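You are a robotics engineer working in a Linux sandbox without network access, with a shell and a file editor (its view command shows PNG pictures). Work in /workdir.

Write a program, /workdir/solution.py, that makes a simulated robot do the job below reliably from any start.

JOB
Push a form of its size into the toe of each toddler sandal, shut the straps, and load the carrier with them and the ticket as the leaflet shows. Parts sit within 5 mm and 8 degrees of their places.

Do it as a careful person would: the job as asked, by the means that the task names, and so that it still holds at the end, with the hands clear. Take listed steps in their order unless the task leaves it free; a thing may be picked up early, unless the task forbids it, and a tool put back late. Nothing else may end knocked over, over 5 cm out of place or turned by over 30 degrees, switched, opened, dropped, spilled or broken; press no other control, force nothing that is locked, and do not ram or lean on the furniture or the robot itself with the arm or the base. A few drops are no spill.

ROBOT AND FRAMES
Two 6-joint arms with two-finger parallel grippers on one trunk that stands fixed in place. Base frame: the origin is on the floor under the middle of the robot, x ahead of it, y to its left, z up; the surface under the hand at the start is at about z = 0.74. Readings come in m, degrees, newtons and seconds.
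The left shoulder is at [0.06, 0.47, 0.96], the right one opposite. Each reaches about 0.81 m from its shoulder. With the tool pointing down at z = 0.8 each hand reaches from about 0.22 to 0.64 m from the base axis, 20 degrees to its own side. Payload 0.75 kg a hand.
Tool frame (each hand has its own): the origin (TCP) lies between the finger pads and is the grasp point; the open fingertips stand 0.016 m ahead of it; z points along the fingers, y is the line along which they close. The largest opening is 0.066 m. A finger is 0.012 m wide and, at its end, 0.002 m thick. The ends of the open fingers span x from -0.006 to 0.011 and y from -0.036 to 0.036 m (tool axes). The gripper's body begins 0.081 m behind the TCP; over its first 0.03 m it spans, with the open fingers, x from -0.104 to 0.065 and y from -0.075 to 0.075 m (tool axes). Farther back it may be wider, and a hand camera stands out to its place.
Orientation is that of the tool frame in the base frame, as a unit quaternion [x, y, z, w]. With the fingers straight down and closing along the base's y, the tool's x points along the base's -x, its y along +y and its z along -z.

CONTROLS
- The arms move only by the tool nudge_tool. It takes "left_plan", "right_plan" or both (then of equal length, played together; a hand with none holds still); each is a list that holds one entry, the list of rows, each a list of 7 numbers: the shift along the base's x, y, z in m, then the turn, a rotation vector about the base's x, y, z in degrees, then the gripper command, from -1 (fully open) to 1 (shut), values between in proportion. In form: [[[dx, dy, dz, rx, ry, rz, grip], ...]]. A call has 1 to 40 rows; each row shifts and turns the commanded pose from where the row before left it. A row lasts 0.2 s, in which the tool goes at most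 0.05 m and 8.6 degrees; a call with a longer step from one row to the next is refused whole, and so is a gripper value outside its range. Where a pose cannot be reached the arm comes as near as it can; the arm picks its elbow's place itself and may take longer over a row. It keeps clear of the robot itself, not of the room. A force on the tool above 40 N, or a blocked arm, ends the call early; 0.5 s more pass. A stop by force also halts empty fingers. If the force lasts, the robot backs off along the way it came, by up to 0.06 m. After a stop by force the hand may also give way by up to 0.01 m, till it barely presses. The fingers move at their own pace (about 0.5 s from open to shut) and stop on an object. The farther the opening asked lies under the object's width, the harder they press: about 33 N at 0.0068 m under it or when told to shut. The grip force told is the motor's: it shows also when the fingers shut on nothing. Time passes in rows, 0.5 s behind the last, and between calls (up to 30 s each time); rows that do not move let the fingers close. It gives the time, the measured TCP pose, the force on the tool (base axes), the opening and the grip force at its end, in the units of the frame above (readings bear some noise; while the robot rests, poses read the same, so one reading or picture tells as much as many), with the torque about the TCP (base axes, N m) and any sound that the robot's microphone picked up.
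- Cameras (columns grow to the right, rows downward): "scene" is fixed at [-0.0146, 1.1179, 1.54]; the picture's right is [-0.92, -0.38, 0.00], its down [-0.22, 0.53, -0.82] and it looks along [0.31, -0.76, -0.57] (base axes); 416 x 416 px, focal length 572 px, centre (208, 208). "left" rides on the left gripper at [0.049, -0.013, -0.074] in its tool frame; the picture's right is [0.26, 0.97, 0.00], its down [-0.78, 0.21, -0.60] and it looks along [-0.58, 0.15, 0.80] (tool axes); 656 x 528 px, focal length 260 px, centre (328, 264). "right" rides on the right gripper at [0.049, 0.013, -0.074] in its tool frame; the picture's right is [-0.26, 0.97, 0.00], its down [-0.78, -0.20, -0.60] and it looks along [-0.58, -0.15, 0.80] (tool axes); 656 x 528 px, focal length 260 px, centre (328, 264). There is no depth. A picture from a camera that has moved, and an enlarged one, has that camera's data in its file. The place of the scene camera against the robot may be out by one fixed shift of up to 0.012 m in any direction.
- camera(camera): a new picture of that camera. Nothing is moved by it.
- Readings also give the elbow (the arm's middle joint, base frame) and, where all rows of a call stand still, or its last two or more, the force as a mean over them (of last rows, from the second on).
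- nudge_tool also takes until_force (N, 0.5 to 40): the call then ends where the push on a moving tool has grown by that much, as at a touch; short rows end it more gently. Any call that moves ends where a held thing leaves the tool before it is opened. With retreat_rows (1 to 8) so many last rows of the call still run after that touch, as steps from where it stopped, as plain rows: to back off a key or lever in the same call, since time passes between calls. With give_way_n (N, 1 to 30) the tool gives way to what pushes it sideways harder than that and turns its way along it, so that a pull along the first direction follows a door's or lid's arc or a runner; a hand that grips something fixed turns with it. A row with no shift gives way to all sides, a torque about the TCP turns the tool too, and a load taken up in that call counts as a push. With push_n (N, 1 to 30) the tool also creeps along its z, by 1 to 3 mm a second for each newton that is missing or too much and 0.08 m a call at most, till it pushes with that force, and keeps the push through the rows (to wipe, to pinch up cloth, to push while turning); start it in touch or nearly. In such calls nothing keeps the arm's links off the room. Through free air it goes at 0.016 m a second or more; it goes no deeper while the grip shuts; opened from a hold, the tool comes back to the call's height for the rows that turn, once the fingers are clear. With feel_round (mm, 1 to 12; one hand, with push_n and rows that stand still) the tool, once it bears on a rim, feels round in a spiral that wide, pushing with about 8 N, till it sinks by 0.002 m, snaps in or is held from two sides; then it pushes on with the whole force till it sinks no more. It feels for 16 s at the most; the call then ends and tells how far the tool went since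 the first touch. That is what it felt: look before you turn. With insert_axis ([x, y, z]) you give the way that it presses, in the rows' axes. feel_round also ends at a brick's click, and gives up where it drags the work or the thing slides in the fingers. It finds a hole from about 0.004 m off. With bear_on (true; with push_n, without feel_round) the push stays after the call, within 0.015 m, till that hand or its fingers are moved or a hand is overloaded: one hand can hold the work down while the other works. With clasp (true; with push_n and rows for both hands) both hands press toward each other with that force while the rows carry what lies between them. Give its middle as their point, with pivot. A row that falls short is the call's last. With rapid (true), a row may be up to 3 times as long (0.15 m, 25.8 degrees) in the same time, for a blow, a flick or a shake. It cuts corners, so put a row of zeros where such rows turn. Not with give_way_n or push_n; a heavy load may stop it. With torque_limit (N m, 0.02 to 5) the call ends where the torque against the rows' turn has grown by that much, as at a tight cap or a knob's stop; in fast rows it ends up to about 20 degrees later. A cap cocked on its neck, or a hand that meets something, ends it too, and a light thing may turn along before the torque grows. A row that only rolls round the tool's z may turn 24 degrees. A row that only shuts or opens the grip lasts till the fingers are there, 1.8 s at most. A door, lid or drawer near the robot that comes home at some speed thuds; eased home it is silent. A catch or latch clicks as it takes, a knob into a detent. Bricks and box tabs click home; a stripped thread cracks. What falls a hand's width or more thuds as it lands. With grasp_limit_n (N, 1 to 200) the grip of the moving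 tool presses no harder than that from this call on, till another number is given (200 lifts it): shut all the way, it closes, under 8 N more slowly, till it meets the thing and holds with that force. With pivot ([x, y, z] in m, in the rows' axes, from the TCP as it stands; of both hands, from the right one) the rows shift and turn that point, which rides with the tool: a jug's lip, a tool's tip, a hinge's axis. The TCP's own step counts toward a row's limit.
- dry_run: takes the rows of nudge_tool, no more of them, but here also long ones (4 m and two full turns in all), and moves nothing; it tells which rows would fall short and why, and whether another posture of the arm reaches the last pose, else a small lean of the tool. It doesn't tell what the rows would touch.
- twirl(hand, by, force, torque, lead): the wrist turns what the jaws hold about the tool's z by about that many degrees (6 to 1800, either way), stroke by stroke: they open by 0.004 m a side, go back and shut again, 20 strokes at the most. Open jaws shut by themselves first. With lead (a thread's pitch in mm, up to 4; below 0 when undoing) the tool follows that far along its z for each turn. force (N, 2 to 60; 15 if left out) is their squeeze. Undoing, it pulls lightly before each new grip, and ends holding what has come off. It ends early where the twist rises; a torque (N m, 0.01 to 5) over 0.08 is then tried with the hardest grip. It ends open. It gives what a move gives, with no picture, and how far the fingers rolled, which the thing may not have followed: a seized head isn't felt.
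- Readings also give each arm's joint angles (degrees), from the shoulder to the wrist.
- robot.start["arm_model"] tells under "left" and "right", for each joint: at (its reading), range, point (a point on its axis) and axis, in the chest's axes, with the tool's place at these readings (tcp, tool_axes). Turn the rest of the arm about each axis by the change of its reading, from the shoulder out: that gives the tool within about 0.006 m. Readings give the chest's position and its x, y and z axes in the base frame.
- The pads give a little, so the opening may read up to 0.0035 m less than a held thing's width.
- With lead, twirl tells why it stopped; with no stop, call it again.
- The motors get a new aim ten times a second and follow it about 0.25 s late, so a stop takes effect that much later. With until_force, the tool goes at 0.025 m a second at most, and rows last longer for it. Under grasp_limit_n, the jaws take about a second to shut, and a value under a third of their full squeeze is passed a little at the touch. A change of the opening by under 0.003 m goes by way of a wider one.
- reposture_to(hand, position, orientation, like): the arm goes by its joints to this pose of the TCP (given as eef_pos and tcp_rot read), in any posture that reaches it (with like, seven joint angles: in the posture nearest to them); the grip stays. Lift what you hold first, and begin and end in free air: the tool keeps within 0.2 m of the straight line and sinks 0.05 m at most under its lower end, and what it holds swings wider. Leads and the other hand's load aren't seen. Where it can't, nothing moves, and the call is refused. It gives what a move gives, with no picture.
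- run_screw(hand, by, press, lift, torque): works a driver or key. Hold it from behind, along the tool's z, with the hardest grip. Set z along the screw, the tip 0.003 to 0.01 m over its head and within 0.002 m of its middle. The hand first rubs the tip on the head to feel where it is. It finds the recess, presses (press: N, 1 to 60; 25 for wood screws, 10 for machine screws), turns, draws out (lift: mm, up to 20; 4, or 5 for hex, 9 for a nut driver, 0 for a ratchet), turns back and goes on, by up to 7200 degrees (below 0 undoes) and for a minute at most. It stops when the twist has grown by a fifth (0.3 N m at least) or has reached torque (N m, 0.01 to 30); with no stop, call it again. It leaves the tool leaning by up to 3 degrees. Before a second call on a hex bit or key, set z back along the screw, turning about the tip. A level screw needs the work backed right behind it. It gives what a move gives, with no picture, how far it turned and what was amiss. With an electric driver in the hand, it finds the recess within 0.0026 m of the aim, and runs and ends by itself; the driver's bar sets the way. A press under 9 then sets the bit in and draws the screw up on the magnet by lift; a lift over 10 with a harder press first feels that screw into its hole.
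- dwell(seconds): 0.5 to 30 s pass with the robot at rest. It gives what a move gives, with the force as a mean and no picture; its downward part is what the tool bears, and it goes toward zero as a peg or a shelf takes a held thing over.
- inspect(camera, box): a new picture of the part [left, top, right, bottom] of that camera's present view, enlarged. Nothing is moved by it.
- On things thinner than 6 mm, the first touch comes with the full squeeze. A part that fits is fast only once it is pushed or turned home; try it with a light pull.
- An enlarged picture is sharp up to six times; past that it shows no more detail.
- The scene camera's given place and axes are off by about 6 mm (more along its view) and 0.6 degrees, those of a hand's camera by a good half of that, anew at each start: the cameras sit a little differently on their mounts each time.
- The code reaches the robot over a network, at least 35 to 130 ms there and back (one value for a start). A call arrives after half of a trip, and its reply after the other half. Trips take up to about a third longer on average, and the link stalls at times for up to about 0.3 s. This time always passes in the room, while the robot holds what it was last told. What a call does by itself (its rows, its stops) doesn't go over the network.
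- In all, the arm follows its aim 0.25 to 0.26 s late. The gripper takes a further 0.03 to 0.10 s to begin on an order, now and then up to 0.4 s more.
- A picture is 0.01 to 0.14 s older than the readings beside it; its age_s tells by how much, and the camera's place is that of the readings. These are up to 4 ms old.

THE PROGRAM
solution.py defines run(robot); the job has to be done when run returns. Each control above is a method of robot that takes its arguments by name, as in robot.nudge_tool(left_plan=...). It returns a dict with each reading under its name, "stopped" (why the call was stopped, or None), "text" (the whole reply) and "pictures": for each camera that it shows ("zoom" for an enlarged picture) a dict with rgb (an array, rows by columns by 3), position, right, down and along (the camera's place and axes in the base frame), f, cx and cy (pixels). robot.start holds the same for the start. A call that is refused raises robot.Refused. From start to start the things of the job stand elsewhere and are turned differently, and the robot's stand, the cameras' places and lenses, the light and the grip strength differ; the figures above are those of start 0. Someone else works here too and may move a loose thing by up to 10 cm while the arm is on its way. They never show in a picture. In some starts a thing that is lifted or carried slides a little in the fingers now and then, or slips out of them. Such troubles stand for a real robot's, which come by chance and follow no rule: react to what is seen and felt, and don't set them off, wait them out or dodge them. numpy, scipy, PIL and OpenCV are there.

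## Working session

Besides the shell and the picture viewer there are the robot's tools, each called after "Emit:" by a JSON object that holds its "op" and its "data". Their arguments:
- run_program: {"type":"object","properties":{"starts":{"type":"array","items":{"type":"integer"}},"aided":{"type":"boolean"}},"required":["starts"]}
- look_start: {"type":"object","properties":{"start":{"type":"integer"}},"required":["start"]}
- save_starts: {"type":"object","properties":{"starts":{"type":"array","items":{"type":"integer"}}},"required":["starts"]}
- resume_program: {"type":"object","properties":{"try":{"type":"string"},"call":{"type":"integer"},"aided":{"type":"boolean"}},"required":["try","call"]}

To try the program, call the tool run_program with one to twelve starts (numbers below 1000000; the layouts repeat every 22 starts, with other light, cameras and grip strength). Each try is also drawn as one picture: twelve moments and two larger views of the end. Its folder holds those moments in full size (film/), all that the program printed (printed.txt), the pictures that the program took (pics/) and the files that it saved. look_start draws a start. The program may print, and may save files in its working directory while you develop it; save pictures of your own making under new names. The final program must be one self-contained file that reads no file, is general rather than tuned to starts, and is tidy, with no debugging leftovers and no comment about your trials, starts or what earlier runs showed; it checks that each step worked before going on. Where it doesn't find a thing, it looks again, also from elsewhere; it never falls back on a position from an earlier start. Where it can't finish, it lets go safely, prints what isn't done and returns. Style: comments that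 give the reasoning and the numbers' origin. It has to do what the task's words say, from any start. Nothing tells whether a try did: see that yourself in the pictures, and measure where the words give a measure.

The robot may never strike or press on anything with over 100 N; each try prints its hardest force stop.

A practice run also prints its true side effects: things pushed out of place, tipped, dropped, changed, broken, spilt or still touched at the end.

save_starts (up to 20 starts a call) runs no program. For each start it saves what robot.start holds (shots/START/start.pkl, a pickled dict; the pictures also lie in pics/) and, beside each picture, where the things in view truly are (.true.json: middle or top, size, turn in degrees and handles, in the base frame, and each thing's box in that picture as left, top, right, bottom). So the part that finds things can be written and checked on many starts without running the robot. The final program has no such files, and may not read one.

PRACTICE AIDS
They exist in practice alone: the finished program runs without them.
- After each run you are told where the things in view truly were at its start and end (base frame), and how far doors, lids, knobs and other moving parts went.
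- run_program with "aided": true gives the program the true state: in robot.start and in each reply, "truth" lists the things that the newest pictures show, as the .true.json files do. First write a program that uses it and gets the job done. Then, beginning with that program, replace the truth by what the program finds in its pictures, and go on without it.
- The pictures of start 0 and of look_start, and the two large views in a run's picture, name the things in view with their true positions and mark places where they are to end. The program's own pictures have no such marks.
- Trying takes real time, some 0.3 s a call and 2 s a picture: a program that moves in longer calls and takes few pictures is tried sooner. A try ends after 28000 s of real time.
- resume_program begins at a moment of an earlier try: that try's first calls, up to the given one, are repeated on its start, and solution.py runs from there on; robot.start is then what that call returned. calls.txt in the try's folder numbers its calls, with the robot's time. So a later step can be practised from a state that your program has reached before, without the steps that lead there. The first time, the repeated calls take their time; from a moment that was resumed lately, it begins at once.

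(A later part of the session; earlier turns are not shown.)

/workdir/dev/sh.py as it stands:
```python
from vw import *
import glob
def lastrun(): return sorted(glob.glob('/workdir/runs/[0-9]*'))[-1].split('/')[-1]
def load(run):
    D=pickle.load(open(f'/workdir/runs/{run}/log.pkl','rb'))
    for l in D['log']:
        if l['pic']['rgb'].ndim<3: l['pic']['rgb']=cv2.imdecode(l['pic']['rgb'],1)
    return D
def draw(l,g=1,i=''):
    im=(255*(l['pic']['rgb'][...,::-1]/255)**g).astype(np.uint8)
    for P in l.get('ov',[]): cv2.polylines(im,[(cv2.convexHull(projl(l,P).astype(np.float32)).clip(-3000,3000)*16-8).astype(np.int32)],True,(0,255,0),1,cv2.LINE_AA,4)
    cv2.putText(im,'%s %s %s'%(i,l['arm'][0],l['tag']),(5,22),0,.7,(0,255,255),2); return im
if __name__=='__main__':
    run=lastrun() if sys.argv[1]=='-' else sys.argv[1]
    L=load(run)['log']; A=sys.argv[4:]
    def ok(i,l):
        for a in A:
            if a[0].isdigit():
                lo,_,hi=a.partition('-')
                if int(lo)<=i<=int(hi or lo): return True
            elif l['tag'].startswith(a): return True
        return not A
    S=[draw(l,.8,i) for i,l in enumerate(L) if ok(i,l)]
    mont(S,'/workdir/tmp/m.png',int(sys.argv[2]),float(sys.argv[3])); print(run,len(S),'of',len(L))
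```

View /workdir/shots/12/pics/000_scene.png

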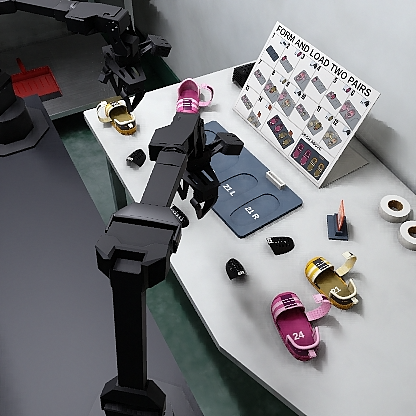

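Emit:
{"op": "run_program", "data": {"starts": [17,3,5,20,18,45,57,7], "aided": true}}

```text
start 17: the program ran to its end; ended at 1543 s after 519 calls; force stops 0; side effects: none; picture: runs/050_start17/film.png
truly, at the start (base frame, m): sandal carrier middle [0.599, -0.161, 0.754], turned -90.0 degrees; pink left toddler sandal middle [0.371, -0.422, 0.77], turned -63.0 degrees; large toe form middle [0.39, 0.063, 0.757], turned 147.0 degrees; pink right toddler sandal middle [0.624, 0.173, 0.77], turned 50.0 degrees; large toe form middle [0.434, -0.217, 0.757], turned 20.0 degrees; yellow left toddler sandal middle [0.576, -0.504, 0.767], turned 19.0 degrees; small toe form middle [0.342, -0.066, 0.756], turned -4.0 degrees; yellow right toddler sandal middle [0.431, 0.215, 0.767], turned -14.0 degrees; small toe form middle [0.339, -0.286, 0.756], turned -75.0 degrees; lot ticket middle [0.699, -0.472, 0.785], turned -70.0 degrees; pink left toddler sandal strap middle [0.413, -0.472, 0.797], turned to 95.1 degrees (shut 0.0, open 125.0); yellow right toddler sandal strap middle [0.379, 0.242, 0.79], turned to 95.1 degrees (shut 0.0, open 125.0); pink right toddler sandal strap middle [0.572, 0.134, 0.796], turned to 95.1 degrees (shut 0.0, open 125.0); yellow left toddler sandal strap middle [0.626, -0.472, 0.791], turned to 95.1 degrees (shut 0.0, open 125.0); ticket stand middle [0.699, -0.472, 0.752], turned -70.0 degrees
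truly, at the end (base frame, m): sandal carrier middle [0.594, -0.161, 0.754], turned -89.0 degrees; pink left toddler sandal middle [0.572, -0.005, 0.778], turned -88.0 degrees; large toe form middle [0.619, -0.004, 0.779], turned -94.0 degrees; pink right toddler sandal middle [0.574, -0.117, 0.778], turned -89.0 degrees; large toe form middle [0.621, -0.116, 0.779], turned -86.0 degrees; yellow left toddler sandal middle [0.567, -0.219, 0.775], turned -86.0 degrees; small toe form middle [0.61, -0.22, 0.775], turned -84.0 degrees; yellow right toddler sandal middle [0.571, -0.319, 0.775], turned -90.0 degrees; small toe form middle [0.613, -0.319, 0.775], turned -86.0 degrees; lot ticket middle [0.686, -0.267, 0.79], turned -89.0 degrees
truly, parts that move: pink left toddler sandal strap turns from 0 (shut) to 125 (open) degrees: 95.1 at the start, -0 to 97 on the way, -0 at the end; yellow right toddler sandal strap turns from 0 (shut) to 125 (open) degrees: 95.1 at the start, -0 to 96.1 on the way, -0 at the end; pink right toddler sandal strap turns from 0 (shut) to 125 (open) degrees: 95.1 at the start, -0 to 96.4 on the way, -0 at the end; yellow left toddler sandal strap turns from 0 (shut) to 125 (open) degrees: 95.1 at the start, -0 to 96 on the way, -0 at the end
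left [] {}
calls 519 pics 87 cpu 108

start 3: the program ran to its end; ended at 828 s after 282 calls; force stops 0; side effects: none; picture: runs/050_start3/film.png
truly, at the start (base frame, m): sandal carrier middle [0.525, 0.01, 0.754], turned 93.0 degrees; pink left toddler sandal middle [0.432, -0.472, 0.77], turned -176.0 degrees; large toe form middle [0.308, 0.138, 0.757], turned -2.0 degrees; pink right toddler sandal middle [0.573, 0.38, 0.77], turned 162.0 degrees; large toe form middle [0.338, -0.156, 0.757], turned 137.0 degrees; yellow left toddler sandal middle [0.579, -0.378, 0.767], turned 0.0 degrees; small toe form middle [0.346, 0.009, 0.756], turned -51.0 degrees; yellow right toddler sandal middle [0.352, 0.333, 0.767], turned -102.0 degrees; small toe form middle [0.42, -0.294, 0.756], turned 173.0 degrees; lot ticket middle [0.667, -0.333, 0.785], turned -85.0 degrees; yellow right toddler sandal strap middle [0.377, 0.385, 0.79], turned to 95.1 degrees (shut 0.0, open 125.0); pink left toddler sandal strap middle [0.37, -0.491, 0.797], turned to 95.1 degrees (shut 0.0, open 125.0); yellow left toddler sandal strap middle [0.636, -0.364, 0.791], turned to 95.0 degrees (shut 0.0, open 125.0); pink right toddler sandal strap middle [0.629, 0.345, 0.796], turned to 95.1 degrees (shut 0.0, open 125.0)
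truly, at the end (base frame, m): sandal carrier middle [0.525, 0.01, 0.754], turned 93.0 degrees; pink left toddler sandal middle [0.552, -0.148, 0.778], turned 93.0 degrees; large toe form middle [0.308, 0.138, 0.757], turned -2.0 degrees; pink right toddler sandal middle [0.573, 0.38, 0.77], turned 162.0 degrees; large toe form middle [0.505, -0.145, 0.779], turned 83.0 degrees; yellow left toddler sandal middle [0.579, -0.378, 0.767], turned 0.0 degrees; small toe form middle [0.346, 0.009, 0.756], turned -51.0 degrees; yellow right toddler sandal middle [0.352, 0.333, 0.767], turned -102.0 degrees; small toe form middle [0.42, -0.294, 0.756], turned 173.0 degrees; lot ticket middle [0.667, -0.333, 0.785], turned -85.0 degrees; yellow right toddler sandal strap middle [0.377, 0.385, 0.79], turned to 95.1 degrees (shut 0.0, open 125.0)
truly, parts that move: yellow right toddler sandal strap turns from 0 (shut) to 125 (open) degrees: 95.1 at the start, 95.1 to 95.1 on the way, 95.1 at the end; pink left toddler sandal strap turns from 0 (shut) to 125 (open) degrees: 95.1 at the start, 95.1 to 105 on the way, 105 at the end; yellow left toddler sandal strap turns from 0 (shut) to 125 (open) degrees: 95 at the start, 95 to 95 on the way, 95 at the end; pink right toddler sandal strap turns from 0 (shut) to 125 (open) degrees: 95.1 at the start, 95.1 to 95.1 on the way, 95.1 at the end
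left ['push the form home in the sandal 24 L', 'seat the sandal 24 R', 'seat the sandal 21 L', 'seat the sandal 21 R', 'put the ticket into its holder'] {'push the form home in the sandal 24 L': 4}
calls 282 pics 60 cpu 60

start 5: the program ran to its end; ended at 2017 s after 680 calls; force stops 0; side effects: none; picture: runs/050_start5/film.png
truly, at the start (base frame, m): sandal carrier middle [0.584, 0.02, 0.754], turned -97.0 degrees; pink left toddler sandal middle [0.416, -0.379, 0.77], turned 7.0 degrees; large toe form middle [0.318, 0.185, 0.757], turned -48.0 degrees; pink right toddler sandal middle [0.635, 0.368, 0.77], turned 139.0 degrees; large toe form middle [0.386, -0.069, 0.757], turned 34.0 degrees; yellow left toddler sandal middle [0.661, -0.445, 0.767], turned -115.0 degrees; small toe form middle [0.365, 0.062, 0.756], turned 133.0 degrees; yellow right toddler sandal middle [0.441, 0.355, 0.767], turned -136.0 degrees; small toe form middle [0.368, -0.215, 0.756], turned -143.0 degrees; lot ticket middle [0.575, -0.313, 0.785], turned -121.0 degrees; pink left toddler sandal strap middle [0.477, -0.356, 0.797], turned to 95.1 degrees (shut 0.0, open 125.0); ticket stand middle [0.575, -0.313, 0.752], turned -121.0 degrees; yellow right toddler sandal strap middle [0.492, 0.384, 0.79], turned to 95.1 degrees (shut 0.0, open 125.0); pink right toddler sandal strap middle [0.673, 0.315, 0.796], turned to 95.1 degrees (shut 0.0, open 125.0)
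truly, at the end (base frame, m): sandal carrier middle [0.623, 0.013, 0.754], turned -98.0 degrees; pink left toddler sandal middle [0.626, 0.17, 0.778], turned -97.0 degrees; large toe form middle [0.656, 0.054, 0.779], turned -103.0 degrees; pink right toddler sandal middle [0.611, 0.06, 0.778], turned -98.0 degrees; large toe form middle [0.671, 0.161, 0.779], turned -98.0 degrees; yellow left toddler sandal middle [0.591, -0.04, 0.775], turned -99.0 degrees; small toe form middle [0.632, -0.047, 0.775], turned -97.0 degrees; yellow right toddler sandal middle [0.577, -0.142, 0.775], turned -99.0 degrees; small toe form middle [0.619, -0.145, 0.775], turned -104.0 degrees; lot ticket middle [0.698, -0.107, 0.79], turned -97.0 degrees
truly, parts that move: pink left toddler sandal strap turns from 0 (shut) to 125 (open) degrees: 95.1 at the start, -0 to 102.5 on the way, -0 at the end; yellow right toddler sandal strap turns from 0 (shut) to 125 (open) degrees: 95.1 at the start, -0 to 96.9 on the way, -0 at the end; pink right toddler sandal strap turns from 0 (shut) to 125 (open) degrees: 95.1 at the start, -0 to 96.2 on the way, -0 at the end; yellow left toddler sandal strap turns from 0 (shut) to 125 (open) degrees: 95.1 at the start, -0 to 96.2 on the way, -0 at the end
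552 Trying to put a form into the sandal 21 R: the form 21 is not where it was.
left [] {'push the form home in the sandal 24 R': 2, 'put a form into the sandal 21 R': 2}
calls 680 pics 117 cpu 117

start 20: the program ran to its end; ended at 2039 s after 643 calls; force stops 0; side effects: none; picture: runs/050_start20/film.png
truly, at the start (base frame, m): sandal carrier middle [0.462, 0.02, 0.754], turned 91.0 degrees; pink left toddler sandal middle [0.307, -0.331, 0.77], turned -13.0 degrees; large toe form middle [0.281, 0.313, 0.757], turned 17.0 degrees; pink right toddler sandal middle [0.445, 0.305, 0.77], turned -103.0 degrees; large toe form middle [0.283, 0.04, 0.757], turned 103.0 degrees; yellow left toddler sandal middle [0.571, -0.292, 0.767], turned -171.0 degrees; small toe form middle [0.286, 0.152, 0.756], turned 144.0 degrees; yellow right toddler sandal middle [0.364, 0.457, 0.767], turned 87.0 degrees; small toe form middle [0.274, -0.098, 0.756], turned 16.0 degrees; lot ticket middle [0.685, -0.209, 0.785], turned -102.0 degrees; yellow right toddler sandal strap middle [0.347, 0.401, 0.79], turned to 95.1 degrees (shut 0.0, open 125.0); pink right toddler sandal strap middle [0.474, 0.364, 0.796], turned to 95.1 degrees (shut 0.0, open 125.0); pink left toddler sandal strap middle [0.373, -0.331, 0.797], turned to 95.1 degrees (shut 0.0, open 125.0); yellow left toddler sandal strap middle [0.517, -0.314, 0.791], turned to 95.1 degrees (shut 0.0, open 125.0); ticket stand middle [0.685, -0.209, 0.752], turned -102.0 degrees
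truly, at the end (base frame, m): sandal carrier middle [0.463, 0.116, 0.754], turned 91.0 degrees; pink left toddler sandal middle [0.484, -0.043, 0.778], turned 91.0 degrees; large toe form middle [0.434, 0.071, 0.779], turned 93.0 degrees; pink right toddler sandal middle [0.48, 0.071, 0.778], turned 90.0 degrees; large toe form middle [0.439, -0.039, 0.779], turned 90.0 degrees; yellow left toddler sandal middle [0.487, 0.173, 0.775], turned 91.0 degrees; small toe form middle [0.445, 0.172, 0.775], turned 84.0 degrees; yellow right toddler sandal middle [0.486, 0.274, 0.775], turned 91.0 degrees; small toe form middle [0.338, -0.054, 0.762], turned -90.0 degrees; lot ticket middle [0.685, -0.209, 0.785], turned -102.0 degrees; pink right toddler sandal strap middle [0.465, 0.073, 0.795], turned to -0.0 degrees (shut 0.0, open 125.0); yellow left toddler sandal strap middle [0.473, 0.171, 0.79], turned to -0.0 degrees (shut 0.0, open 125.0); yellow right toddler sandal strap middle [0.473, 0.217, 0.798], turned to 95.3 degrees (shut 0.0, open 125.0); pink left toddler sandal strap middle [0.469, -0.046, 0.795], turned to -0.0 degrees (shut 0.0, open 125.0); leaflet middle [0.767, 0.134, 0.873], turned -88.0 degrees; ticket stand middle [0.685, -0.209, 0.752], turned -102.0 degrees
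truly, parts that move: yellow right toddler sandal strap turns from 0 (shut) to 125 (open) degrees: 95.1 at the start, 94.9 to 95.3 on the way, 95.3 at the end; pink right toddler sandal strap turns from 0 (shut) to 125 (open) degrees: 95.1 at the start, -0 to 95.9 on the way, -0 at the end; pink left toddler sandal strap turns from 0 (shut) to 125 (open) degrees: 95.1 at the start, -0 to 123.2 on the way, -0 at the end; yellow left toddler sandal strap turns from 0 (shut) to 125 (open) degrees: 95.1 at the start, -0 to 103.7 on the way, -0 at the end
343 Trying to seat the sandal 21 L: the carrier is not where it was.
382 Trying to seat the sandal 21 L: the carrier is not where it was.
489 Trying to shut the strap of the sandal 21 L: the carrier is not where it was.
557 Trying to put a form into the sandal 21 R: something is in the way of the left hand.
595 Trying to put a form into the sandal 21 R: something is in the way of the left hand.
622 Trying to put a form into the sandal 21 R: something is in the way of the left hand.
FAILED RuntimeError('too many failures')
calls 643 pics 130 cpu 268

start 18: the program ran to its end; ended at 1629 s after 541 calls; force stops 0; side effects: none; picture: runs/050_start18/film.png
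truly, at the start (base frame, m): sandal carrier middle [0.536, 0.018, 0.754], turned -94.0 degrees; pink left toddler sandal middle [0.414, -0.309, 0.77], turned -175.0 degrees; large toe form middle [0.453, 0.391, 0.757], turned -149.0 degrees; pink right toddler sandal middle [0.607, 0.342, 0.77], turned 6.0 degrees; large toe form middle [0.341, 0.088, 0.757], turned -19.0 degrees; yellow left toddler sandal middle [0.546, -0.315, 0.767], turned -5.0 degrees; small toe form middle [0.445, 0.3, 0.756], turned -88.0 degrees; yellow right toddler sandal middle [0.339, 0.261, 0.767], turned 163.0 degrees; small toe form middle [0.357, -0.124, 0.756], turned 155.0 degrees; lot ticket middle [0.669, -0.265, 0.785], turned -59.0 degrees; pink right toddler sandal strap middle [0.543, 0.351, 0.796], turned to 95.1 degrees (shut 0.0, open 125.0); yellow right toddler sandal strap middle [0.389, 0.231, 0.79], turned to 95.1 degrees (shut 0.0, open 125.0); pink left toddler sandal strap middle [0.352, -0.33, 0.797], turned to 95.1 degrees (shut 0.0, open 125.0)
truly, at the end (base frame, m): sandal carrier middle [0.544, 0.023, 0.754], turned -95.0 degrees; pink left toddler sandal middle [0.539, 0.181, 0.778], turned -94.0 degrees; large toe form middle [0.576, 0.068, 0.779], turned -99.0 degrees; pink right toddler sandal middle [0.53, 0.07, 0.778], turned -93.0 degrees; large toe form middle [0.586, 0.172, 0.779], turned -99.0 degrees; yellow left toddler sandal middle [0.514, -0.031, 0.775], turned -94.0 degrees; small toe form middle [0.549, -0.132, 0.775], turned -101.0 degrees; yellow right toddler sandal middle [0.506, -0.132, 0.775], turned -96.0 degrees; small toe form middle [0.554, -0.039, 0.775], turned -92.0 degrees; lot ticket middle [0.625, -0.091, 0.79],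 turned -95.0 degrees
truly, parts that move: pink right toddler sandal strap turns from 0 (shut) to 125 (open) degrees: 95.1 at the start, -0 to 95.3 on the way, -0 at the end; yellow right toddler sandal strap turns from 0 (shut) to 125 (open) degrees: 95.1 at the start, -0 to 95.8 on the way, -0 at the end; pink left toddler sandal strap turns from 0 (shut) to 125 (open) degrees: 95.1 at the start, -0 to 109.9 on the way, -0 at the end; yellow left toddler sandal strap turns from 0 (shut) to 125 (open) degrees: 95 at the start, -0 to 115.7 on the way, -0 at the end
208 Trying to put a form into the sandal 24 R: the form 24 is not where it was.
left [] {'put a form into the sandal 24 R': 2}
calls 541 pics 94 cpu 122

start 45: the program ran to its end; ended at 903 s after 290 calls; force stops 0; side effects: none; picture: runs/050_start45/film.png
truly, at the start (base frame, m): sandal carrier middle [0.585, 0.023, 0.754], turned -87.0 degrees; pink left toddler sandal middle [0.402, -0.355, 0.77], turned 178.0 degrees; large toe form middle [0.403, 0.188, 0.757], turned -93.0 degrees; pink right toddler sandal middle [0.556, 0.408, 0.77], turned 1.0 degrees; large toe form middle [0.385, -0.057, 0.757], turned 81.0 degrees; yellow left toddler sandal middle [0.63, -0.315, 0.767], turned -8.0 degrees; small toe form middle [0.345, 0.065, 0.756], turned -115.0 degrees; yellow right toddler sandal middle [0.363, 0.376, 0.767], turned -111.0 degrees; small toe form middle [0.4, -0.165, 0.756], turned 86.0 degrees; lot ticket middle [0.737, -0.292, 0.785], turned -85.0 degrees; pink left toddler sandal strap middle [0.338, -0.368, 0.797], turned to 95.1 degrees (shut 0.0, open 125.0); yellow right toddler sandal strap middle [0.396, 0.424, 0.79], turned to 95.1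 degrees (shut 0.0, open 125.0); pink right toddler sandal strap middle [0.493, 0.422, 0.796], turned to 95.1 degrees (shut 0.0, open 125.0); yellow left toddler sandal strap middle [0.688, -0.31, 0.791], turned to 95.0 degrees (shut 0.0, open 125.0)
truly, at the end (base frame, m): sandal carrier middle [0.585, 0.023, 0.754], turned -87.0 degrees; pink left toddler sandal middle [0.561, 0.18, 0.778], turned -87.0 degrees; large toe form middle [0.403, 0.188, 0.757], turned -93.0 degrees; pink right toddler sandal middle [0.556, 0.408, 0.77], turned 1.0 degrees; large toe form middle [0.608, 0.176, 0.779], turned -95.0 degrees; yellow left toddler sandal middle [0.63, -0.315, 0.767], turned -8.0 degrees; yellow right toddler sandal middle [0.363, 0.376, 0.767], turned -111.0 degrees; small toe form middle [0.4, -0.165, 0.756], turned 86.0 degrees; lot ticket middle [0.737, -0.292, 0.785], turned -85.0 degrees; yellow right toddler sandal strap middle [0.396, 0.424, 0.79], turned to 95.1 degrees (shut 0.0, open 125.0); pink right toddler sandal strap middle [0.493, 0.422, 0.796], turned to 95.1 degrees (shut 0.0, open 125.0)
truly, parts that move: pink left toddler sandal strap turns from 0 (shut) to 125 (open) degrees: 95.1 at the start, 95.1 to 96.9 on the way, 96.9 at the end; yellow right toddler sandal strap turns from 0 (shut) to 125 (open) degrees: 95.1 at the start, 95.1 to 95.1 on the way, 95.1 at the end; pink right toddler sandal strap turns from 0 (shut) to 125 (open) degrees: 95.1 at the start, 95.1 to 95.1 on the way, 95.1 at the end; yellow left toddler sandal strap turns from 0 (shut) to 125 (open) degrees: 95 at the start, 95 to 95 on the way, 95 at the end
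left ['push the form home in the sandal 24 L', 'seat the sandal 24 R', 'seat the sandal 21 L', 'seat the sandal 21 R', 'put the ticket into its holder'] {'push the form home in the sandal 24 L': 4}
calls 290 pics 60 cpu 32

start 57: the program ran to its end; ended at 1916 s after 618 calls; force stops 0; side effects: none; picture: runs/050_start57/film.png
truly, at the start (base frame, m): sandal carrier middle [0.52, 0.017, 0.754], turned -88.0 degrees; pink left toddler sandal middle [0.368, -0.416, 0.77], turned -124.0 degrees; large toe form middle [0.321, 0.242, 0.757], turned -51.0 degrees; pink right toddler sandal middle [0.548, 0.344, 0.77], turned 140.0 degrees; large toe form middle [0.315, 0.006, 0.757], turned -35.0 degrees; yellow left toddler sandal middle [0.554, -0.373, 0.767], turned -173.0 degrees; small toe form middle [0.326, 0.124, 0.756], turned -54.0 degrees; yellow right toddler sandal middle [0.368, 0.413, 0.767], turned -31.0 degrees; small toe form middle [0.353, -0.142, 0.756], turned -83.0 degrees; lot ticket middle [0.731, -0.297, 0.785], turned -53.0 degrees; pink right toddler sandal strap middle [0.587, 0.291, 0.796], turned to 95.1 degrees (shut 0.0, open 125.0); yellow right toddler sandal strap middle [0.327, 0.454, 0.79], turned to 95.1 degrees (shut 0.0, open 125.0)
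truly, at the end (base frame, m): sandal carrier middle [0.527, 0.017, 0.754], turned -89.0 degrees; pink left toddler sandal middle [0.506, 0.174, 0.778], turned -88.0 degrees; large toe form middle [0.556, 0.068, 0.779], turned -84.0 degrees; pink right toddler sandal middle [0.509, 0.061, 0.778], turned -87.0 degrees; large toe form middle [0.552, 0.175, 0.779], turned -91.0 degrees; yellow left toddler sandal middle [0.504, -0.041, 0.775], turned -88.0 degrees; small toe form middle [0.546, -0.041, 0.775], turned -91.0 degrees; yellow right toddler sandal middle [0.507, -0.141, 0.775], turned -89.0 degrees; small toe form middle [0.548, -0.14, 0.775], turned -90.0 degrees; lot ticket middle [0.62, -0.088, 0.79], turned -88.0 degrees
truly, parts that move: pink right toddler sandal strap turns from 0 (shut) to 125 (open) degrees: 95.1 at the start, -0 to 101.6 on the way, -0 at the end; yellow right toddler sandal strap turns from 0 (shut) to 125 (open) degrees: 95.1 at the start, -0 to 97.4 on the way, -0 at the end; pink left toddler sandal strap turns from 0 (shut) to 125 (open) degrees: 95.1 at the start, -0 to 98.5 on the way, -0 at the end; yellow left toddler sandal strap turns from 0 (shut) to 125 (open) degrees: 95.1 at the start, -0 to 98.2 on the way, -0 at the end
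369 Trying to put a form into the sandal 21 L: the form 21 is not where it was.
left [] {'push the form home in the sandal 24 R': 2, 'put a form into the sandal 21 L': 2}
calls 618 pics 109 cpu 205

start 7: the program ran to its end; ended at 1703 s after 612 calls; force stops 0; side effects: none; picture: runs/050_start7/film.png
truly, at the start (base frame, m): sandal carrier middle [0.535, 0.038, 0.754], turned -96.0 degrees; pink left toddler sandal middle [0.349, -0.32, 0.77], turned 149.0 degrees; large toe form middle [0.338, 0.247, 0.757], turned -103.0 degrees; pink right toddler sandal middle [0.488, 0.417, 0.77], turned -98.0 degrees; large toe form middle [0.325, 0.029, 0.757], turned -4.0 degrees; yellow left toddler sandal middle [0.538, -0.27, 0.767], turned 116.0 degrees; small toe form middle [0.308, 0.151, 0.756], turned -121.0 degrees; yellow right toddler sandal middle [0.319, 0.426, 0.767], turned 160.0 degrees; small toe form middle [0.322, -0.092, 0.756], turned 106.0 degrees; lot ticket middle [0.699, -0.248, 0.785], turned -100.0 degrees; yellow left toddler sandal strap middle [0.501, -0.225, 0.791], turned to 95.1 degrees (shut 0.0, open 125.0); pink left toddler sandal strap middle [0.287, -0.301, 0.797], turned to 95.1 degrees (shut 0.0, open 125.0); yellow right toddler sandal strap middle [0.367, 0.393, 0.79], turned to 95.1 degrees (shut 0.0, open 125.0)
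truly, at the end (base frame, m): sandal carrier middle [0.545, 0.062, 0.754], turned -96.0 degrees; pink left toddler sandal middle [0.545, 0.22, 0.778], turned -96.0 degrees; large toe form middle [0.579, 0.106, 0.779], turned -96.0 degrees; pink right toddler sandal middle [0.533, 0.11, 0.778], turned -96.0 degrees; large toe form middle [0.592, 0.214, 0.779], turned -99.0 degrees; yellow left toddler sandal middle [0.514, 0.007, 0.775], turned -96.0 degrees; small toe form middle [0.308, 0.151, 0.756], turned -121.0 degrees; yellow right toddler sandal middle [0.502, -0.091, 0.775], turned -96.0 degrees; small toe form middle [0.555, 0.0, 0.775], turned -92.0 degrees; lot ticket middle [0.699, -0.248, 0.785], turned -100.0 degrees
truly, parts that move: yellow left toddler sandal strap turns from 0 (shut) to 125 (open) degrees: 95.1 at the start, -0 to 104.9 on the way, -0 at the end; pink left toddler sandal strap turns from 0 (shut) to 125 (open) degrees: 95.1 at the start, -0 to 97 on the way, -0 at the end; yellow right toddler sandal strap turns from 0 (shut) to 125 (open) degrees: 95.1 at the start, 89.9 to 96.6 on the way, 90.7 at the end; pink right toddler sandal strap turns from 0 (shut) to 125 (open) degrees: 95.1 at the start, -0 to 95.6 on the way, -0 at the end
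370 Trying to put a form into the sandal 21 L: the right arm was stopped: stopped in row 25 (right hand): the held thing left the tool; the commanded pose is now the measured one.
left ['seat the sandal 21 R', 'put the ticket into its holder', 'push the carrier back'] {'seat the sandal 21 L': 2, 'put a form into the sandal 21 L': 2, 'seat the sandal 21 R': 4}
calls 612 pics 101 cpu 131
```

```bash
cd /workdir && cat tr.sh; ./tr.sh 050_start3 90 160; echo ======; ./tr.sh 050_start45 95 165; grep -h "   form " runs/050_*/trace.txt | awk '{print}' | wc -l
```

```text
#!/bin/bash
# tr.sh RUN [from-call] [to-call]
awk -v n=${2:-0} -v m=${3:-99999} -F/ '$1+0>=n && $1+0<=m' /workdir/runs/$1/trace.txt | sed -n '/^ *[0-9]*\/ *-\?[0-9]* /p' | grep -vE "grip 0.00|push_carrier None|survey$|recover$|lag (open_up|park|survey|sight_form|examine|pick<fetch|let_go|move<pick|calibrate|first)|track_carrier<(examine|survey) carrier d .-?0\.. -?0|is_seated.*True" | cut -c1-150 | sed -e 's/ | / /g; s/-0\.0\b/0/g; s/\b0\.0\b/0/g; s/ p0 r0//; s/ p-\?0\.0 r-\?0\.0//; s/  */ /g; s/CHECKPOINT [0-9]*/##/' | uniq
 90/ 25 grip 0.0497
 90/ 25 put_down right (412.8 -77.1 747.6 y3.5 p-21.7 r0.0)
 90/ 25 carry 30 [16 16 16 17 17 18 19 19] cpu 0.1
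 93/ 25 lag put_down<fetch [0.8 0.2 2.3] [ 0.3 0. -0.3] op 0.0492
 95/ 25 pick right form 24 (-2.0 0 13.3 y180.0 p20.0 r180.0)
 100/ 26 sight pick form 24 d (0.7 0 -0.3 y0.2.1) score 1.20 1.21
 104/ 26 grip 0.0508
 105/ 26 grip 0.0508
 105/ 26 carry 77 [ 27 37 38 41 42 38 38 38 38 38 38 42 28 57 115 114 113 111 110 97] cpu 0.6
 107/ 26 grip 0.0508
 108/ 27 fit sight_held<insert_form form 24 d (1.1 0.5 0.3 y1.4 p-0.6 r0.0) share 0.76 len 0.25
 111/ 27 lag insert_form<attempt [ 0.1 -0.1 0.7] [0.1 0.1 0.2] op 0.0508
 111/ 27 grip 0.0508
 113/ 27 ## push the form home in the sandal 24 L
 113/ 27 push_form sandal 24 L
 119/ 29 sight sight_form sandal 24 L d (-0.6 1.4 0 y0.6) score 1.22 1.22
 119/ 29 form (-8.4 -5.0 12.5 y-6.4) score 0.51 0.14 -0.27 true (-9.1 -0.9 1.0) y0 tilt 0
 119/ 29 shove sandal 24 L form 24 0.0040
 123/ 29 lag shove<push_form [-0.8 -0. 0.2] [ 0.2 -0.2 -0.1] op 0.0042
 125/ 29 lag shove<push_form [1.4 0.3 2. ] [ 0. -0.3 0. ] op 0.0151
 132/ 31 sight sight_form sandal 24 L d (2.7 -0.3 0 y-0.4) score 1.39 1.39
 132/ 31 form (41.2 -4.6 12.5 y-9.5 p0.0 r0) score 0.08 0.21 0.69 true (39.9 -3.5 1.0) y-8 tilt 0
 132/ 31 straighten sandal 24 L form 24
 136/ 31 lag straighten<push_form [-0.7 0.4 0. ] [-0.4 0. 0.2] op 0
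 143/ 33 sight sight_form sandal 24 L d (0.1 0 0 y-0.1) score 1.40 1.40
 143/ 33 form (40.9 -6.3 12.5 y-5.7) score 0.06 0.22 0.72 true (39.8 -5.5 1.0) y-6 tilt 0
 143/ 33 straighten sandal 24 L form 24
 148/ 33 lag straighten<push_form [-1.4 1.2 -0.2] [0.4 0.2 0.2] op 0
 155/ 35 sight sight_form sandal 24 L d (-0.3 0.2 0 y-0.2.0) score 1.33 1.33
 155/ 35 form (41.9 0.8 12.5 y-18.4 p0.0 r0) score 0.11 0.22 0.63 true (40.2 2.5 1.0) y-16 tilt 0
 155/ 35 ## push the form home in the sandal 24 L
 155/ 35 push_form sandal 24 L
 159/ 37 sight sight_form sandal 24 L d (-0.1 0 0 y0.1.0) score 1.36 1.36
 159/ 37 form (41.7 1.1 12.5 y-18.3 p0.0 r0) score 0.11 0.22 0.67 true (40.2 2.5 1.0) y-16 tilt 0
 159/ 37 straighten sandal 24 L form 24
======
 99/ 25 sight pick form 24 d (-1.5 -0.3 0 y-0.4) score 1.12 1.12
 103/ 25 grip 0.0492
 104/ 25 grip 0.0492
 104/ 25 put_down right (469.8 -10.6 747.6 y2.8 p-21.7 r0)
 104/ 25 carry 53 [16 15 15 15 15 15 14 14 14 14 26 25 26 19] cpu 0.2
 108/ 25 lag put_down<fetch [1.5 0.8 2.9] [ 0. -0.1 -0.1] op 0.0491
 110/ 25 pick left form 24 (-2.0 0 13.3 y180.0 p20.0 r180.0)
 115/ 26 sight pick form 24 d (-0.3 -1.7 0.1 y0.4.2) score 1.09 1.11
 119/ 26 grip 0.0512
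 120/ 26 grip 0.0512
 120/ 26 carry 46 [ 26 26 28 30 28 84 126 123 122 122 122 109] cpu 0.5
 122/ 26 grip 0.0512
 123/ 27 fit sight_held<insert_form form 24 d (3.3 -2.6 -0.9 y0.0 p-3.3 r0.7) share 0.70 len 0.28
 127/ 27 lag insert_form<attempt [-0.1 -0.1 1.3] [-0.2 -0.2 0.1] op 0.0512
 127/ 27 grip 0.0512
 129/ 27 ## push the form home in the sandal 24 L
 129/ 27 push_form sandal 24 L
 135/ 29 sight sight_form sandal 24 L d (0.6 0.1 0 y-0.3) score 1.35 1.35
 135/ 29 form (-10.7 -5.4 12.5 y0.9) score 0.95 -0.19 -0.00 true (-11.2 -5.9 1.0) y2 tilt 0
 135/ 29 shove sandal 24 L form 24 0.0040
 140/ 29 lag shove<push_form [ 0.3 -0.1 -0.2] [ 0.1 -0.1 0. ] op 0.004
 142/ 29 lag shove<push_form [-0.7 -1.7 -0.8] [ 0.1 0.1 -0. ] op 0.0151
 149/ 31 sight sight_form sandal 24 L d (2.0 -0.2 0 y-0.2) score 1.42 1.42
 149/ 31 form (40.9 -3.3 12.5 y-11.1) score 0.20 0.23 0.92 true (39.9 -2.6 1.0) y-11 tilt 0
 149/ 31 straighten sandal 24 L form 24
 155/ 31 lag straighten<push_form [ 0.8 -0.2 0.5] [0.1 0.2 0.2] op 0
 162/ 33 sight sight_form sandal 24 L d (0.5 -0.1 0 y-0.3) score 1.47 1.47
 162/ 33 form (40.5 -7.0 12.5 y-5.7) score 0.23 0.23 0.90 true (39.8 -6.6 1.0) y-5 tilt 0
 162/ 33 straighten sandal 24 L form 24
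94
```

```bash
cd /workdir && for s in 3 45 5 57 18 17 20 7; do echo "== $s"; grep -E "   form |straighten sandal|## |CHECKPOINT.*push the form" runs/050_start$s/trace.txt | sed -e 's/ 12.5 | / /; s/ 11.2 | / /; s/ p-\?0.0 r-\?0.0//; s/score.*true/true/; s/ tilt 0//; s/CHECKPOINT [0-9]* push the form home in the sandal//' | awk '{ $1=""; $2=""; printf "%s |", $0} END {print ""}' | sed 's/straighten sandal[^|]*/S/g; s/  */ /g; s/form //g' ; done | cut -c1-1500
```

```text
== 3
 24 L | (-8.4 -5.0 y-6.4) true (-9.1 -0.9 1.0) y0 | (41.2 -4.6 y-9.5) true (39.9 -3.5 1.0) y-8 | S| (40.9 -6.3 y-5.7) true (39.8 -5.5 1.0) y-6 | S| (41.9 0.8 y-18.4) true (40.2 2.5 1.0) y-16 | 24 L | (41.7 1.1 y-18.3) true (40.2 2.5 1.0) y-16 | S| (41.3 -3.8 y-11.8) true (40.0 -1.5 1.0) y-10 | S| (41.0 -6.1 y-5.3) true (40.8 -5.5 1.0) y-5 | S| (41.8 1.7 y-15.8) true (41.1 1.5 1.0) y-16 | 24 L | (42.2 0.6 y-17.3) true (41.1 1.5 1.0) y-16 | S| (40.8 -6.8 y-9.4) true (39.8 -5.5 1.0) y-8 | S| (41.9 0.0 y-17.4) true (41.1 1.5 1.0) y-16 | S| (40.6 -7.3 y-9.3) true (39.7 -6.5 1.0) y-8 | 24 L | (40.8 -7.0 y-8.5) true (39.7 -6.5 1.0) y-8 | S| (41.2 0.9 y-18.2) true (41.1 1.5 1.0) y-17 | S| (41.0 -4.4 y-11.3) true (40.8 -4.5 1.0) y-12 | S| (40.8 -7.4 y-11.5) true (39.8 -5.5 1.0) y-10 |
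== 45
 24 L | (-10.7 -5.4 y0.9) true (-11.2 -5.9 1.0) y2 | (40.9 -3.3 y-11.1) true (39.9 -2.6 1.0) y-11 | S| (40.5 -7.0 y-5.7) true (39.8 -6.6 1.0) y-5 | S| (40.6 -2.5 y-11.5) true (40.0 -1.6 1.0) y-11 | 24 L | (40.6 -2.9 y-12.3) true (40.0 -1.6 1.0) y-11 | S| (41.0 -5.7 y-8.0) true (40.9 -4.7 1.0) y-8 | S| (40.8 -2.6 y-13.0) true (41.0 -1.7 1.0) y-12 | S| (40.7 -5.3 y-8.3) true (40.8 -5.5 1.0) y-9 | 24 L | (40.8 -5.2 y-8.1) true (40.8 -5.5 1.0) y-9 | S| (40.6 -2.4 y-12.4) true (39.9 -2.5 1.0) y-12 | S| (40.5 -6.2 y-8.5) true (39.8 -5.5 1.0) y-8 | S| (40.6 -2.8 y-11.9) true (39.9 -2.5 1.0) y-12 | 24 L | (40.5 -2.8 y-12.1) true (39.9 -2.5 1.0) y-12 | S| (40.4 -7.1 y-6.4) true (39.7 -7.5 1.0) y-6 | S| (40.2 -4.0 y-11.1) true (39.9 -3.5 1.0) y-11 | S| (40.4 -6.1 y-7.8) true (39.7 -6.5 1.0) y-8 |
== 5
 24 L | (-7.8 -1.8 y2.4) true (-7.9 -1.1 1.0) y2 | (40.7 -2.7 y-1.0) true (40.6 -2.2 1.0) y0 | 24 R | (-5.5 1.0 y-2.6) true (-6.1 1.1 1.0) y-3 | (38.2 -2.9 y-6.5) true (37.7 -1.8 1.0) y-6 | S| (38.0 -3.8 y-5.6) true (36.8 -2.9 1.0) y-5 | (39.1 0.8 y-9.2) true (38.3 1.3 1.0) y-9 | 24 R | (39.1 1.1 y-8.6) true (38.3 1.3 1.0) y-9 | S| (38.5 -3.3 y-2.6) true (37.8 -2.8 1.0) y-2 | (39.4 -0.2 y-7.2) true (38.5 -0.7 1.0) y-7 | S| (39.1 -1.2 y-5.1) true (38.5 -0.7 1.0) y-5 | 21 L | (-8.3 -4.2 y-5.4) true (-8.8 -3.4 0.0) y-4 | (37.0 -4.3 y8.3) true (36.0 -3.7 0.0) y8 | S| (35.9 -0.6 y2.2) true (35.3 0.2 0.0) y2 | R | (-8.5 4.9 y1.2) true (-9.0 4.6 0.0) y0 | (36.8 1.7 y-5.8) true (35.8 2.6 0.0) y-6 |
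== 57
 24 L | (-11.0 -5.2 y-0.4) true (-11.1 -4.9 1.0) y0 | (40.8 -4.5 y4.2) true (40.9 -4.8 1.0) y5 | S| (40.3 -0.1 y-2.9) true (41.0 0.2 1.0) y-2 | 24 R | (-9.1 7.1 y2.3) true (-9.9 7.1 1.0) y3 | (41.0 5.2 y-1.8) true (40.1 5.2 1.0) y-2 | S| (40.6 -4.5 y12.6) true (39.9 -4.6 1.0) y12 | S| (41.0 0.8 y7.7) true (40.0 0.4 1.0) y7 | 24 R | (41.2 0.3 y6.6) true (40.0 0.4 1.0) y7 | S| (40.9 3.4 y4.5) true (40.1 3.4 1.0) y4 | 21 L | (-7.3 -2.1 y-0.3) true (-8.3 -2.0 0.0) y0 | (36.8 -1.4 y-3.1) true (35.7 -0.7 0.0) y-3 | 21 R | (-7.8 7.1 y1.4) true (-8.3 6.0 0.0) y1 | (36.8 4.9 y-4.3) true (36.7 5.0 0.0) y-4 | S| (35.8 0.0 y0.5) true (35.7 -1.0 0.0) y0 |
== 18
 24 L | (-3.4 -2.3 y1.7) true (-3.8 -2.8 1.0) y1 | (41.1 -2.4 y-7.4) true (41.3 -2.6 1.0) y-7 | S| (40.9 -4.0 y-4.6) true (40.4 -4.7 1.0) y-5 | 24 R | (-5.1 1.6 y0.9) true (-5.1 1.1 1.0) y1 | (39.0 -0.3 y-5.3) true (39.1 0.2 1.0) y-5 | 21 L | (-6.3 -2.2 y2.0) true (-6.1 -2.0 0.0) y2 | (36.8 -2.3 y5.4) true (35.0 -1.4 0.0) y7 | 21 R | (-8.6 4.3 y-0.2) true (-7.8 4.9 0.0) y0 | (36.8 3.2 y-5.4) true (36.6 3.5 0.0) y-5 |
== 17
 24 L | (-8.2 -3.7 y-0.6) true (-8.0 -2.0 1.0) y0 | (40.7 0.9 y-5.8) true (40.0 0.0 1.0) y-6 | 24 R | (-8.7 4.7 y-0.3) true (-9.1 5.0 1.0) y0 | (40.6 0.7 y3.4) true (40.0 1.8 1.0) y4 | 21 L | (-8.0 -4.5 y-1.9) true (-8.2 -5.0 0.0) y-2 | (36.8 -3.0 y1.8) true (36.7 -2.5 0.0) y2 | 21 R | (-8.1 5.6 y0.0) true (-8.3 5.0 0.0) y0 | (36.7 5.1 y-2.3) true (36.7 4.7 0.0) y-3 | S| (36.3 -0.7 y4.3) true (35.7 -0.3 0.0) y5 |
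== 20
 24 L | (-9.4 -2.9 y-4.9) true (-10.1 -2.9 1.0) y-6 | (40.9 -3.6 y1.5) true (39.9 -3.6 1.0) y1 | 24 R | (-9.9 6.8 y2.3) true (-10.0 6.0 1.0) y1 | (41.3 4.5 y0.2) true (40.0 3.0 1.0) y-2 | S| (40.6 -0.9 y3.4) true (40.0 -1.0 1.0) y3 | 21 L | (-7.1 1.6 y1.0) true (-7.3 1.0 0.0) y-2 | (36.6 1.8 y-5.3) true (35.7 1.0 0.0) y-7 |
== 7
 24 L | (-9.1 -1.8 y-0.3) true (-9.8 -2.3 1.0) y0 | (40.8 -6.0 y-6.7) true (39.5 -2.2 1.0) y0 | S| (40.5 4.0 y-9.6) true (39.7 4.9 1.0) y-9 | S| (40.7 -2.5 y-5.8) true (40.3 -0.1 1.0) y-3 | 24 R | (-5.1 1.1 y2.8) true (-5.1 1.2 1.0) y4 | (40.5 -1.7 y-2.5) true (39.3 -0.2 1.0) y0 | 21 L | (-5.3 -1.7 y-4.2) true (-5.1 -1.9 0.0) y-5 | (37.1 -2.3 y4.1) true (36.1 -2.3 0.0) y4 |
```

```bash
cd /workdir/dev && python3 sh.py 050_start45 3 0.6 30 31 32 33 34 35; cat ../src/p4_shapes.py
```

```text
050_start45 6 of 60


# ---------------------------------------------------------------- shapes

# Things are modelled as unions of convex parts. The numbers (mm) were fitted to outlines in
# calibrated close-ups of size 24; size 21 is the same shape, scaled by the ratio of the lengths.
SCALE = {24: 1.0, 21: 0.895}
FOOTBED = 12.5
BALL = unit(np.array([p for p in itertools.product((-1.0, 0.0, 1.0), repeat=3) if any(p)]))


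def rounded(first, last, count, *fullness):
    """An arc of the unit circle, squared off the more the farther `fullness` is above 2."""
    angles = np.linspace(first, last, count) * DEG
    arc = np.c_[np.cos(angles), np.sin(angles)]
    return np.sign(arc) * np.abs(arc) ** (2 / np.array(fullness))


def mirrored(points):
    return np.vstack([points, points[::-1] * (1, -1, 1)])


def dome(rim, heights, arch, base):
    """Copies of an arch, stood on the points (x, half width) of a rim."""
    return np.array([(x, width * y, base + height * z) for (x, width), height in zip(rim, heights) for y, z in arch])


def box(x, y, z):
    return np.array(list(itertools.product(x, y, z)), float)


# The padded edge of the heel wall, from its front end to the middle of the back.
COLLAR = CubicSpline(range(-3, 4), [(-35.5, 33.4, 46.2), (-58.3, 27.2, 45.3), (-70.5, 17.8, 48.1), (-75.7, 0, 54.6),
                                    (-70.5, -17.8, 48.1), (-58.3, -27.2, 45.3), (-35.5, -33.4, 46.2)])
VAMP_EDGE = 23.6


def sandal_parts(size, foot):
    """Sole, toe cap and three pieces of the heel wall. x points to the toe; foot is 1 for left and -1 for right."""
    rim = np.r_[rounded(0, 90, 15, 3.2, 2.7) * (61.5, 36.2), rounded(95, 180, 15, 2.7, 2.85) * (101.3, 36.2)] + (19.9, 0)
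    sole = mirrored(np.vstack([at_height(rim, 0.6), at_height(rim, 13.6)]))
    cap = rounded(0, 90, 12, 3.2, 2.7)
    heights = (36.8 - 11.2 * cap[:, 0]) * cap[:, 1] ** 0.7
    toe = dome(cap * (57.2, 35.5) + (VAMP_EDGE, 0), heights, rounded(0, 180, 13, 3.65, 2.2), 13.6)
    top = COLLAR(np.linspace(-3, 3, 13))
    bottom = at_height(top * (1.113, 0.98, 1) + (4.1, 0, 0), 16.6)
    heel = [(np.r_[top[k:k + 5], bottom[k:k + 5]][:, None] + 3 * BALL).reshape(-1, 3) for k in (0, 4, 8)]
    for part in sole, toe:      # the toe is drawn toward the inner side
        part[:, 1] -= foot * 4.8 * np.clip((part[:, 0] - 19) / 62.4, 0, 1) ** 2.35
    return [part * SCALE[size] * MM for part in (sole, toe, *heel)]


# The strap is a stiff band on a hinge at the sandal's inner side; its line is given across the sandal, as it stands open.
HINGE, STRAP_OPEN, STRAP_EDGES = np.array([36.0, 21.0]), 95 * DEG, (-2.0, 19.5)
STRAP_LINE = np.array([(36, 21), (52, 21), (68, 27), (79, 42), (82, 58), (77, 75), (62, 88), (45, 89)])
STRAP_TAB = (42, 97)


def strap_points(size, foot, angle, line=STRAP_LINE):
    """Points of the strap's middle line, with the strap open by this angle."""
    across = (line - HINGE) @ rot(2, STRAP_OPEN - angle)[:2, :2].T + HINGE
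    return np.c_[np.full(len(line), np.mean(STRAP_EDGES)), across * (-foot, 1)] * SCALE[size] * MM


def strap_parts(size, foot, angle):
    line = strap_points(size, foot, angle)
    edges = box(np.subtract(STRAP_EDGES, np.mean(STRAP_EDGES)) * SCALE[size], (-1, 1), (-1, 1)) * MM
    return [(line[k:k + 2, None] + edges).reshape(-1, 3) for k in range(len(line) - 1)]


FORM_HALF_LENGTH, FORM_HEIGHT, FORM_FOOT = 37.5, 34.5, 20.4     # its rim ends FORM_FOOT behind its middle


def strips(shell, width):
    """A shell, given as arches one behind the other, cut lengthwise into convex parts."""
    return [shell[:, k:k + width + 1].reshape(-1, 3) for k in range(0, shell.shape[1] - 1, width)]


def form_shell(size):
    """x points to the form's nose; its open rear, 2.4 mm thick, leans back to the lip."""
    nose = rounded(0, 90, 12, 2.2)
    arch = np.array([(1, 0), (0.61, 0.65), (0.48, 0.85), (0.31, 0.96), (0, 1)])
    arch = np.r_[arch, arch[-2::-1] * (-1, 1)]
    front = dome(nose * (43.5, 25.6) - (6, 0), (29.4 - 6.6 * nose[:, 0]) * nose[:, 1] ** 0.62, arch, 0)
    rear = np.c_[-FORM_FOOT - (FORM_HALF_LENGTH - FORM_FOOT) * arch[:, 1], arch * (25.6, FORM_HEIGHT)]
    return np.vstack([front, rear * (1, 0.91, 0.93), rear]).reshape(-1, len(arch), 3) * SCALE[size] * MM


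FORM_LABEL = np.array([(x, y, z - 0.022 * y * y) for x, z in [(-36.3, 34.5), (-26.6, 33)] for y in (-8, -4, 0, 4, 8)])


# A finger's cross-section (mm, tool axes) by the height above the TCP, measured in side views:
# height, least x, greatest x, inner face and outer face from half the opening.
FINGER = np.array([(-16, -4, 8, 0, 2), (0, -10, 11, 1.4, 8.5), (20, -19, 16, 3, 19.5), (30, -23, 19, 4, 25),
                   (45, -30, 27, 5, 27), (70, -30, 27, 5, 27)], float)


def finger_parts(opening):
    points = np.vstack([box((x0, x1), (inner, outer), [-h]) for h, x0, x1, inner, outer in FINGER]) * MM
    return [(points + (0, opening / 2, 0)) * (1, side, 1) for side in (1, -1)]
```

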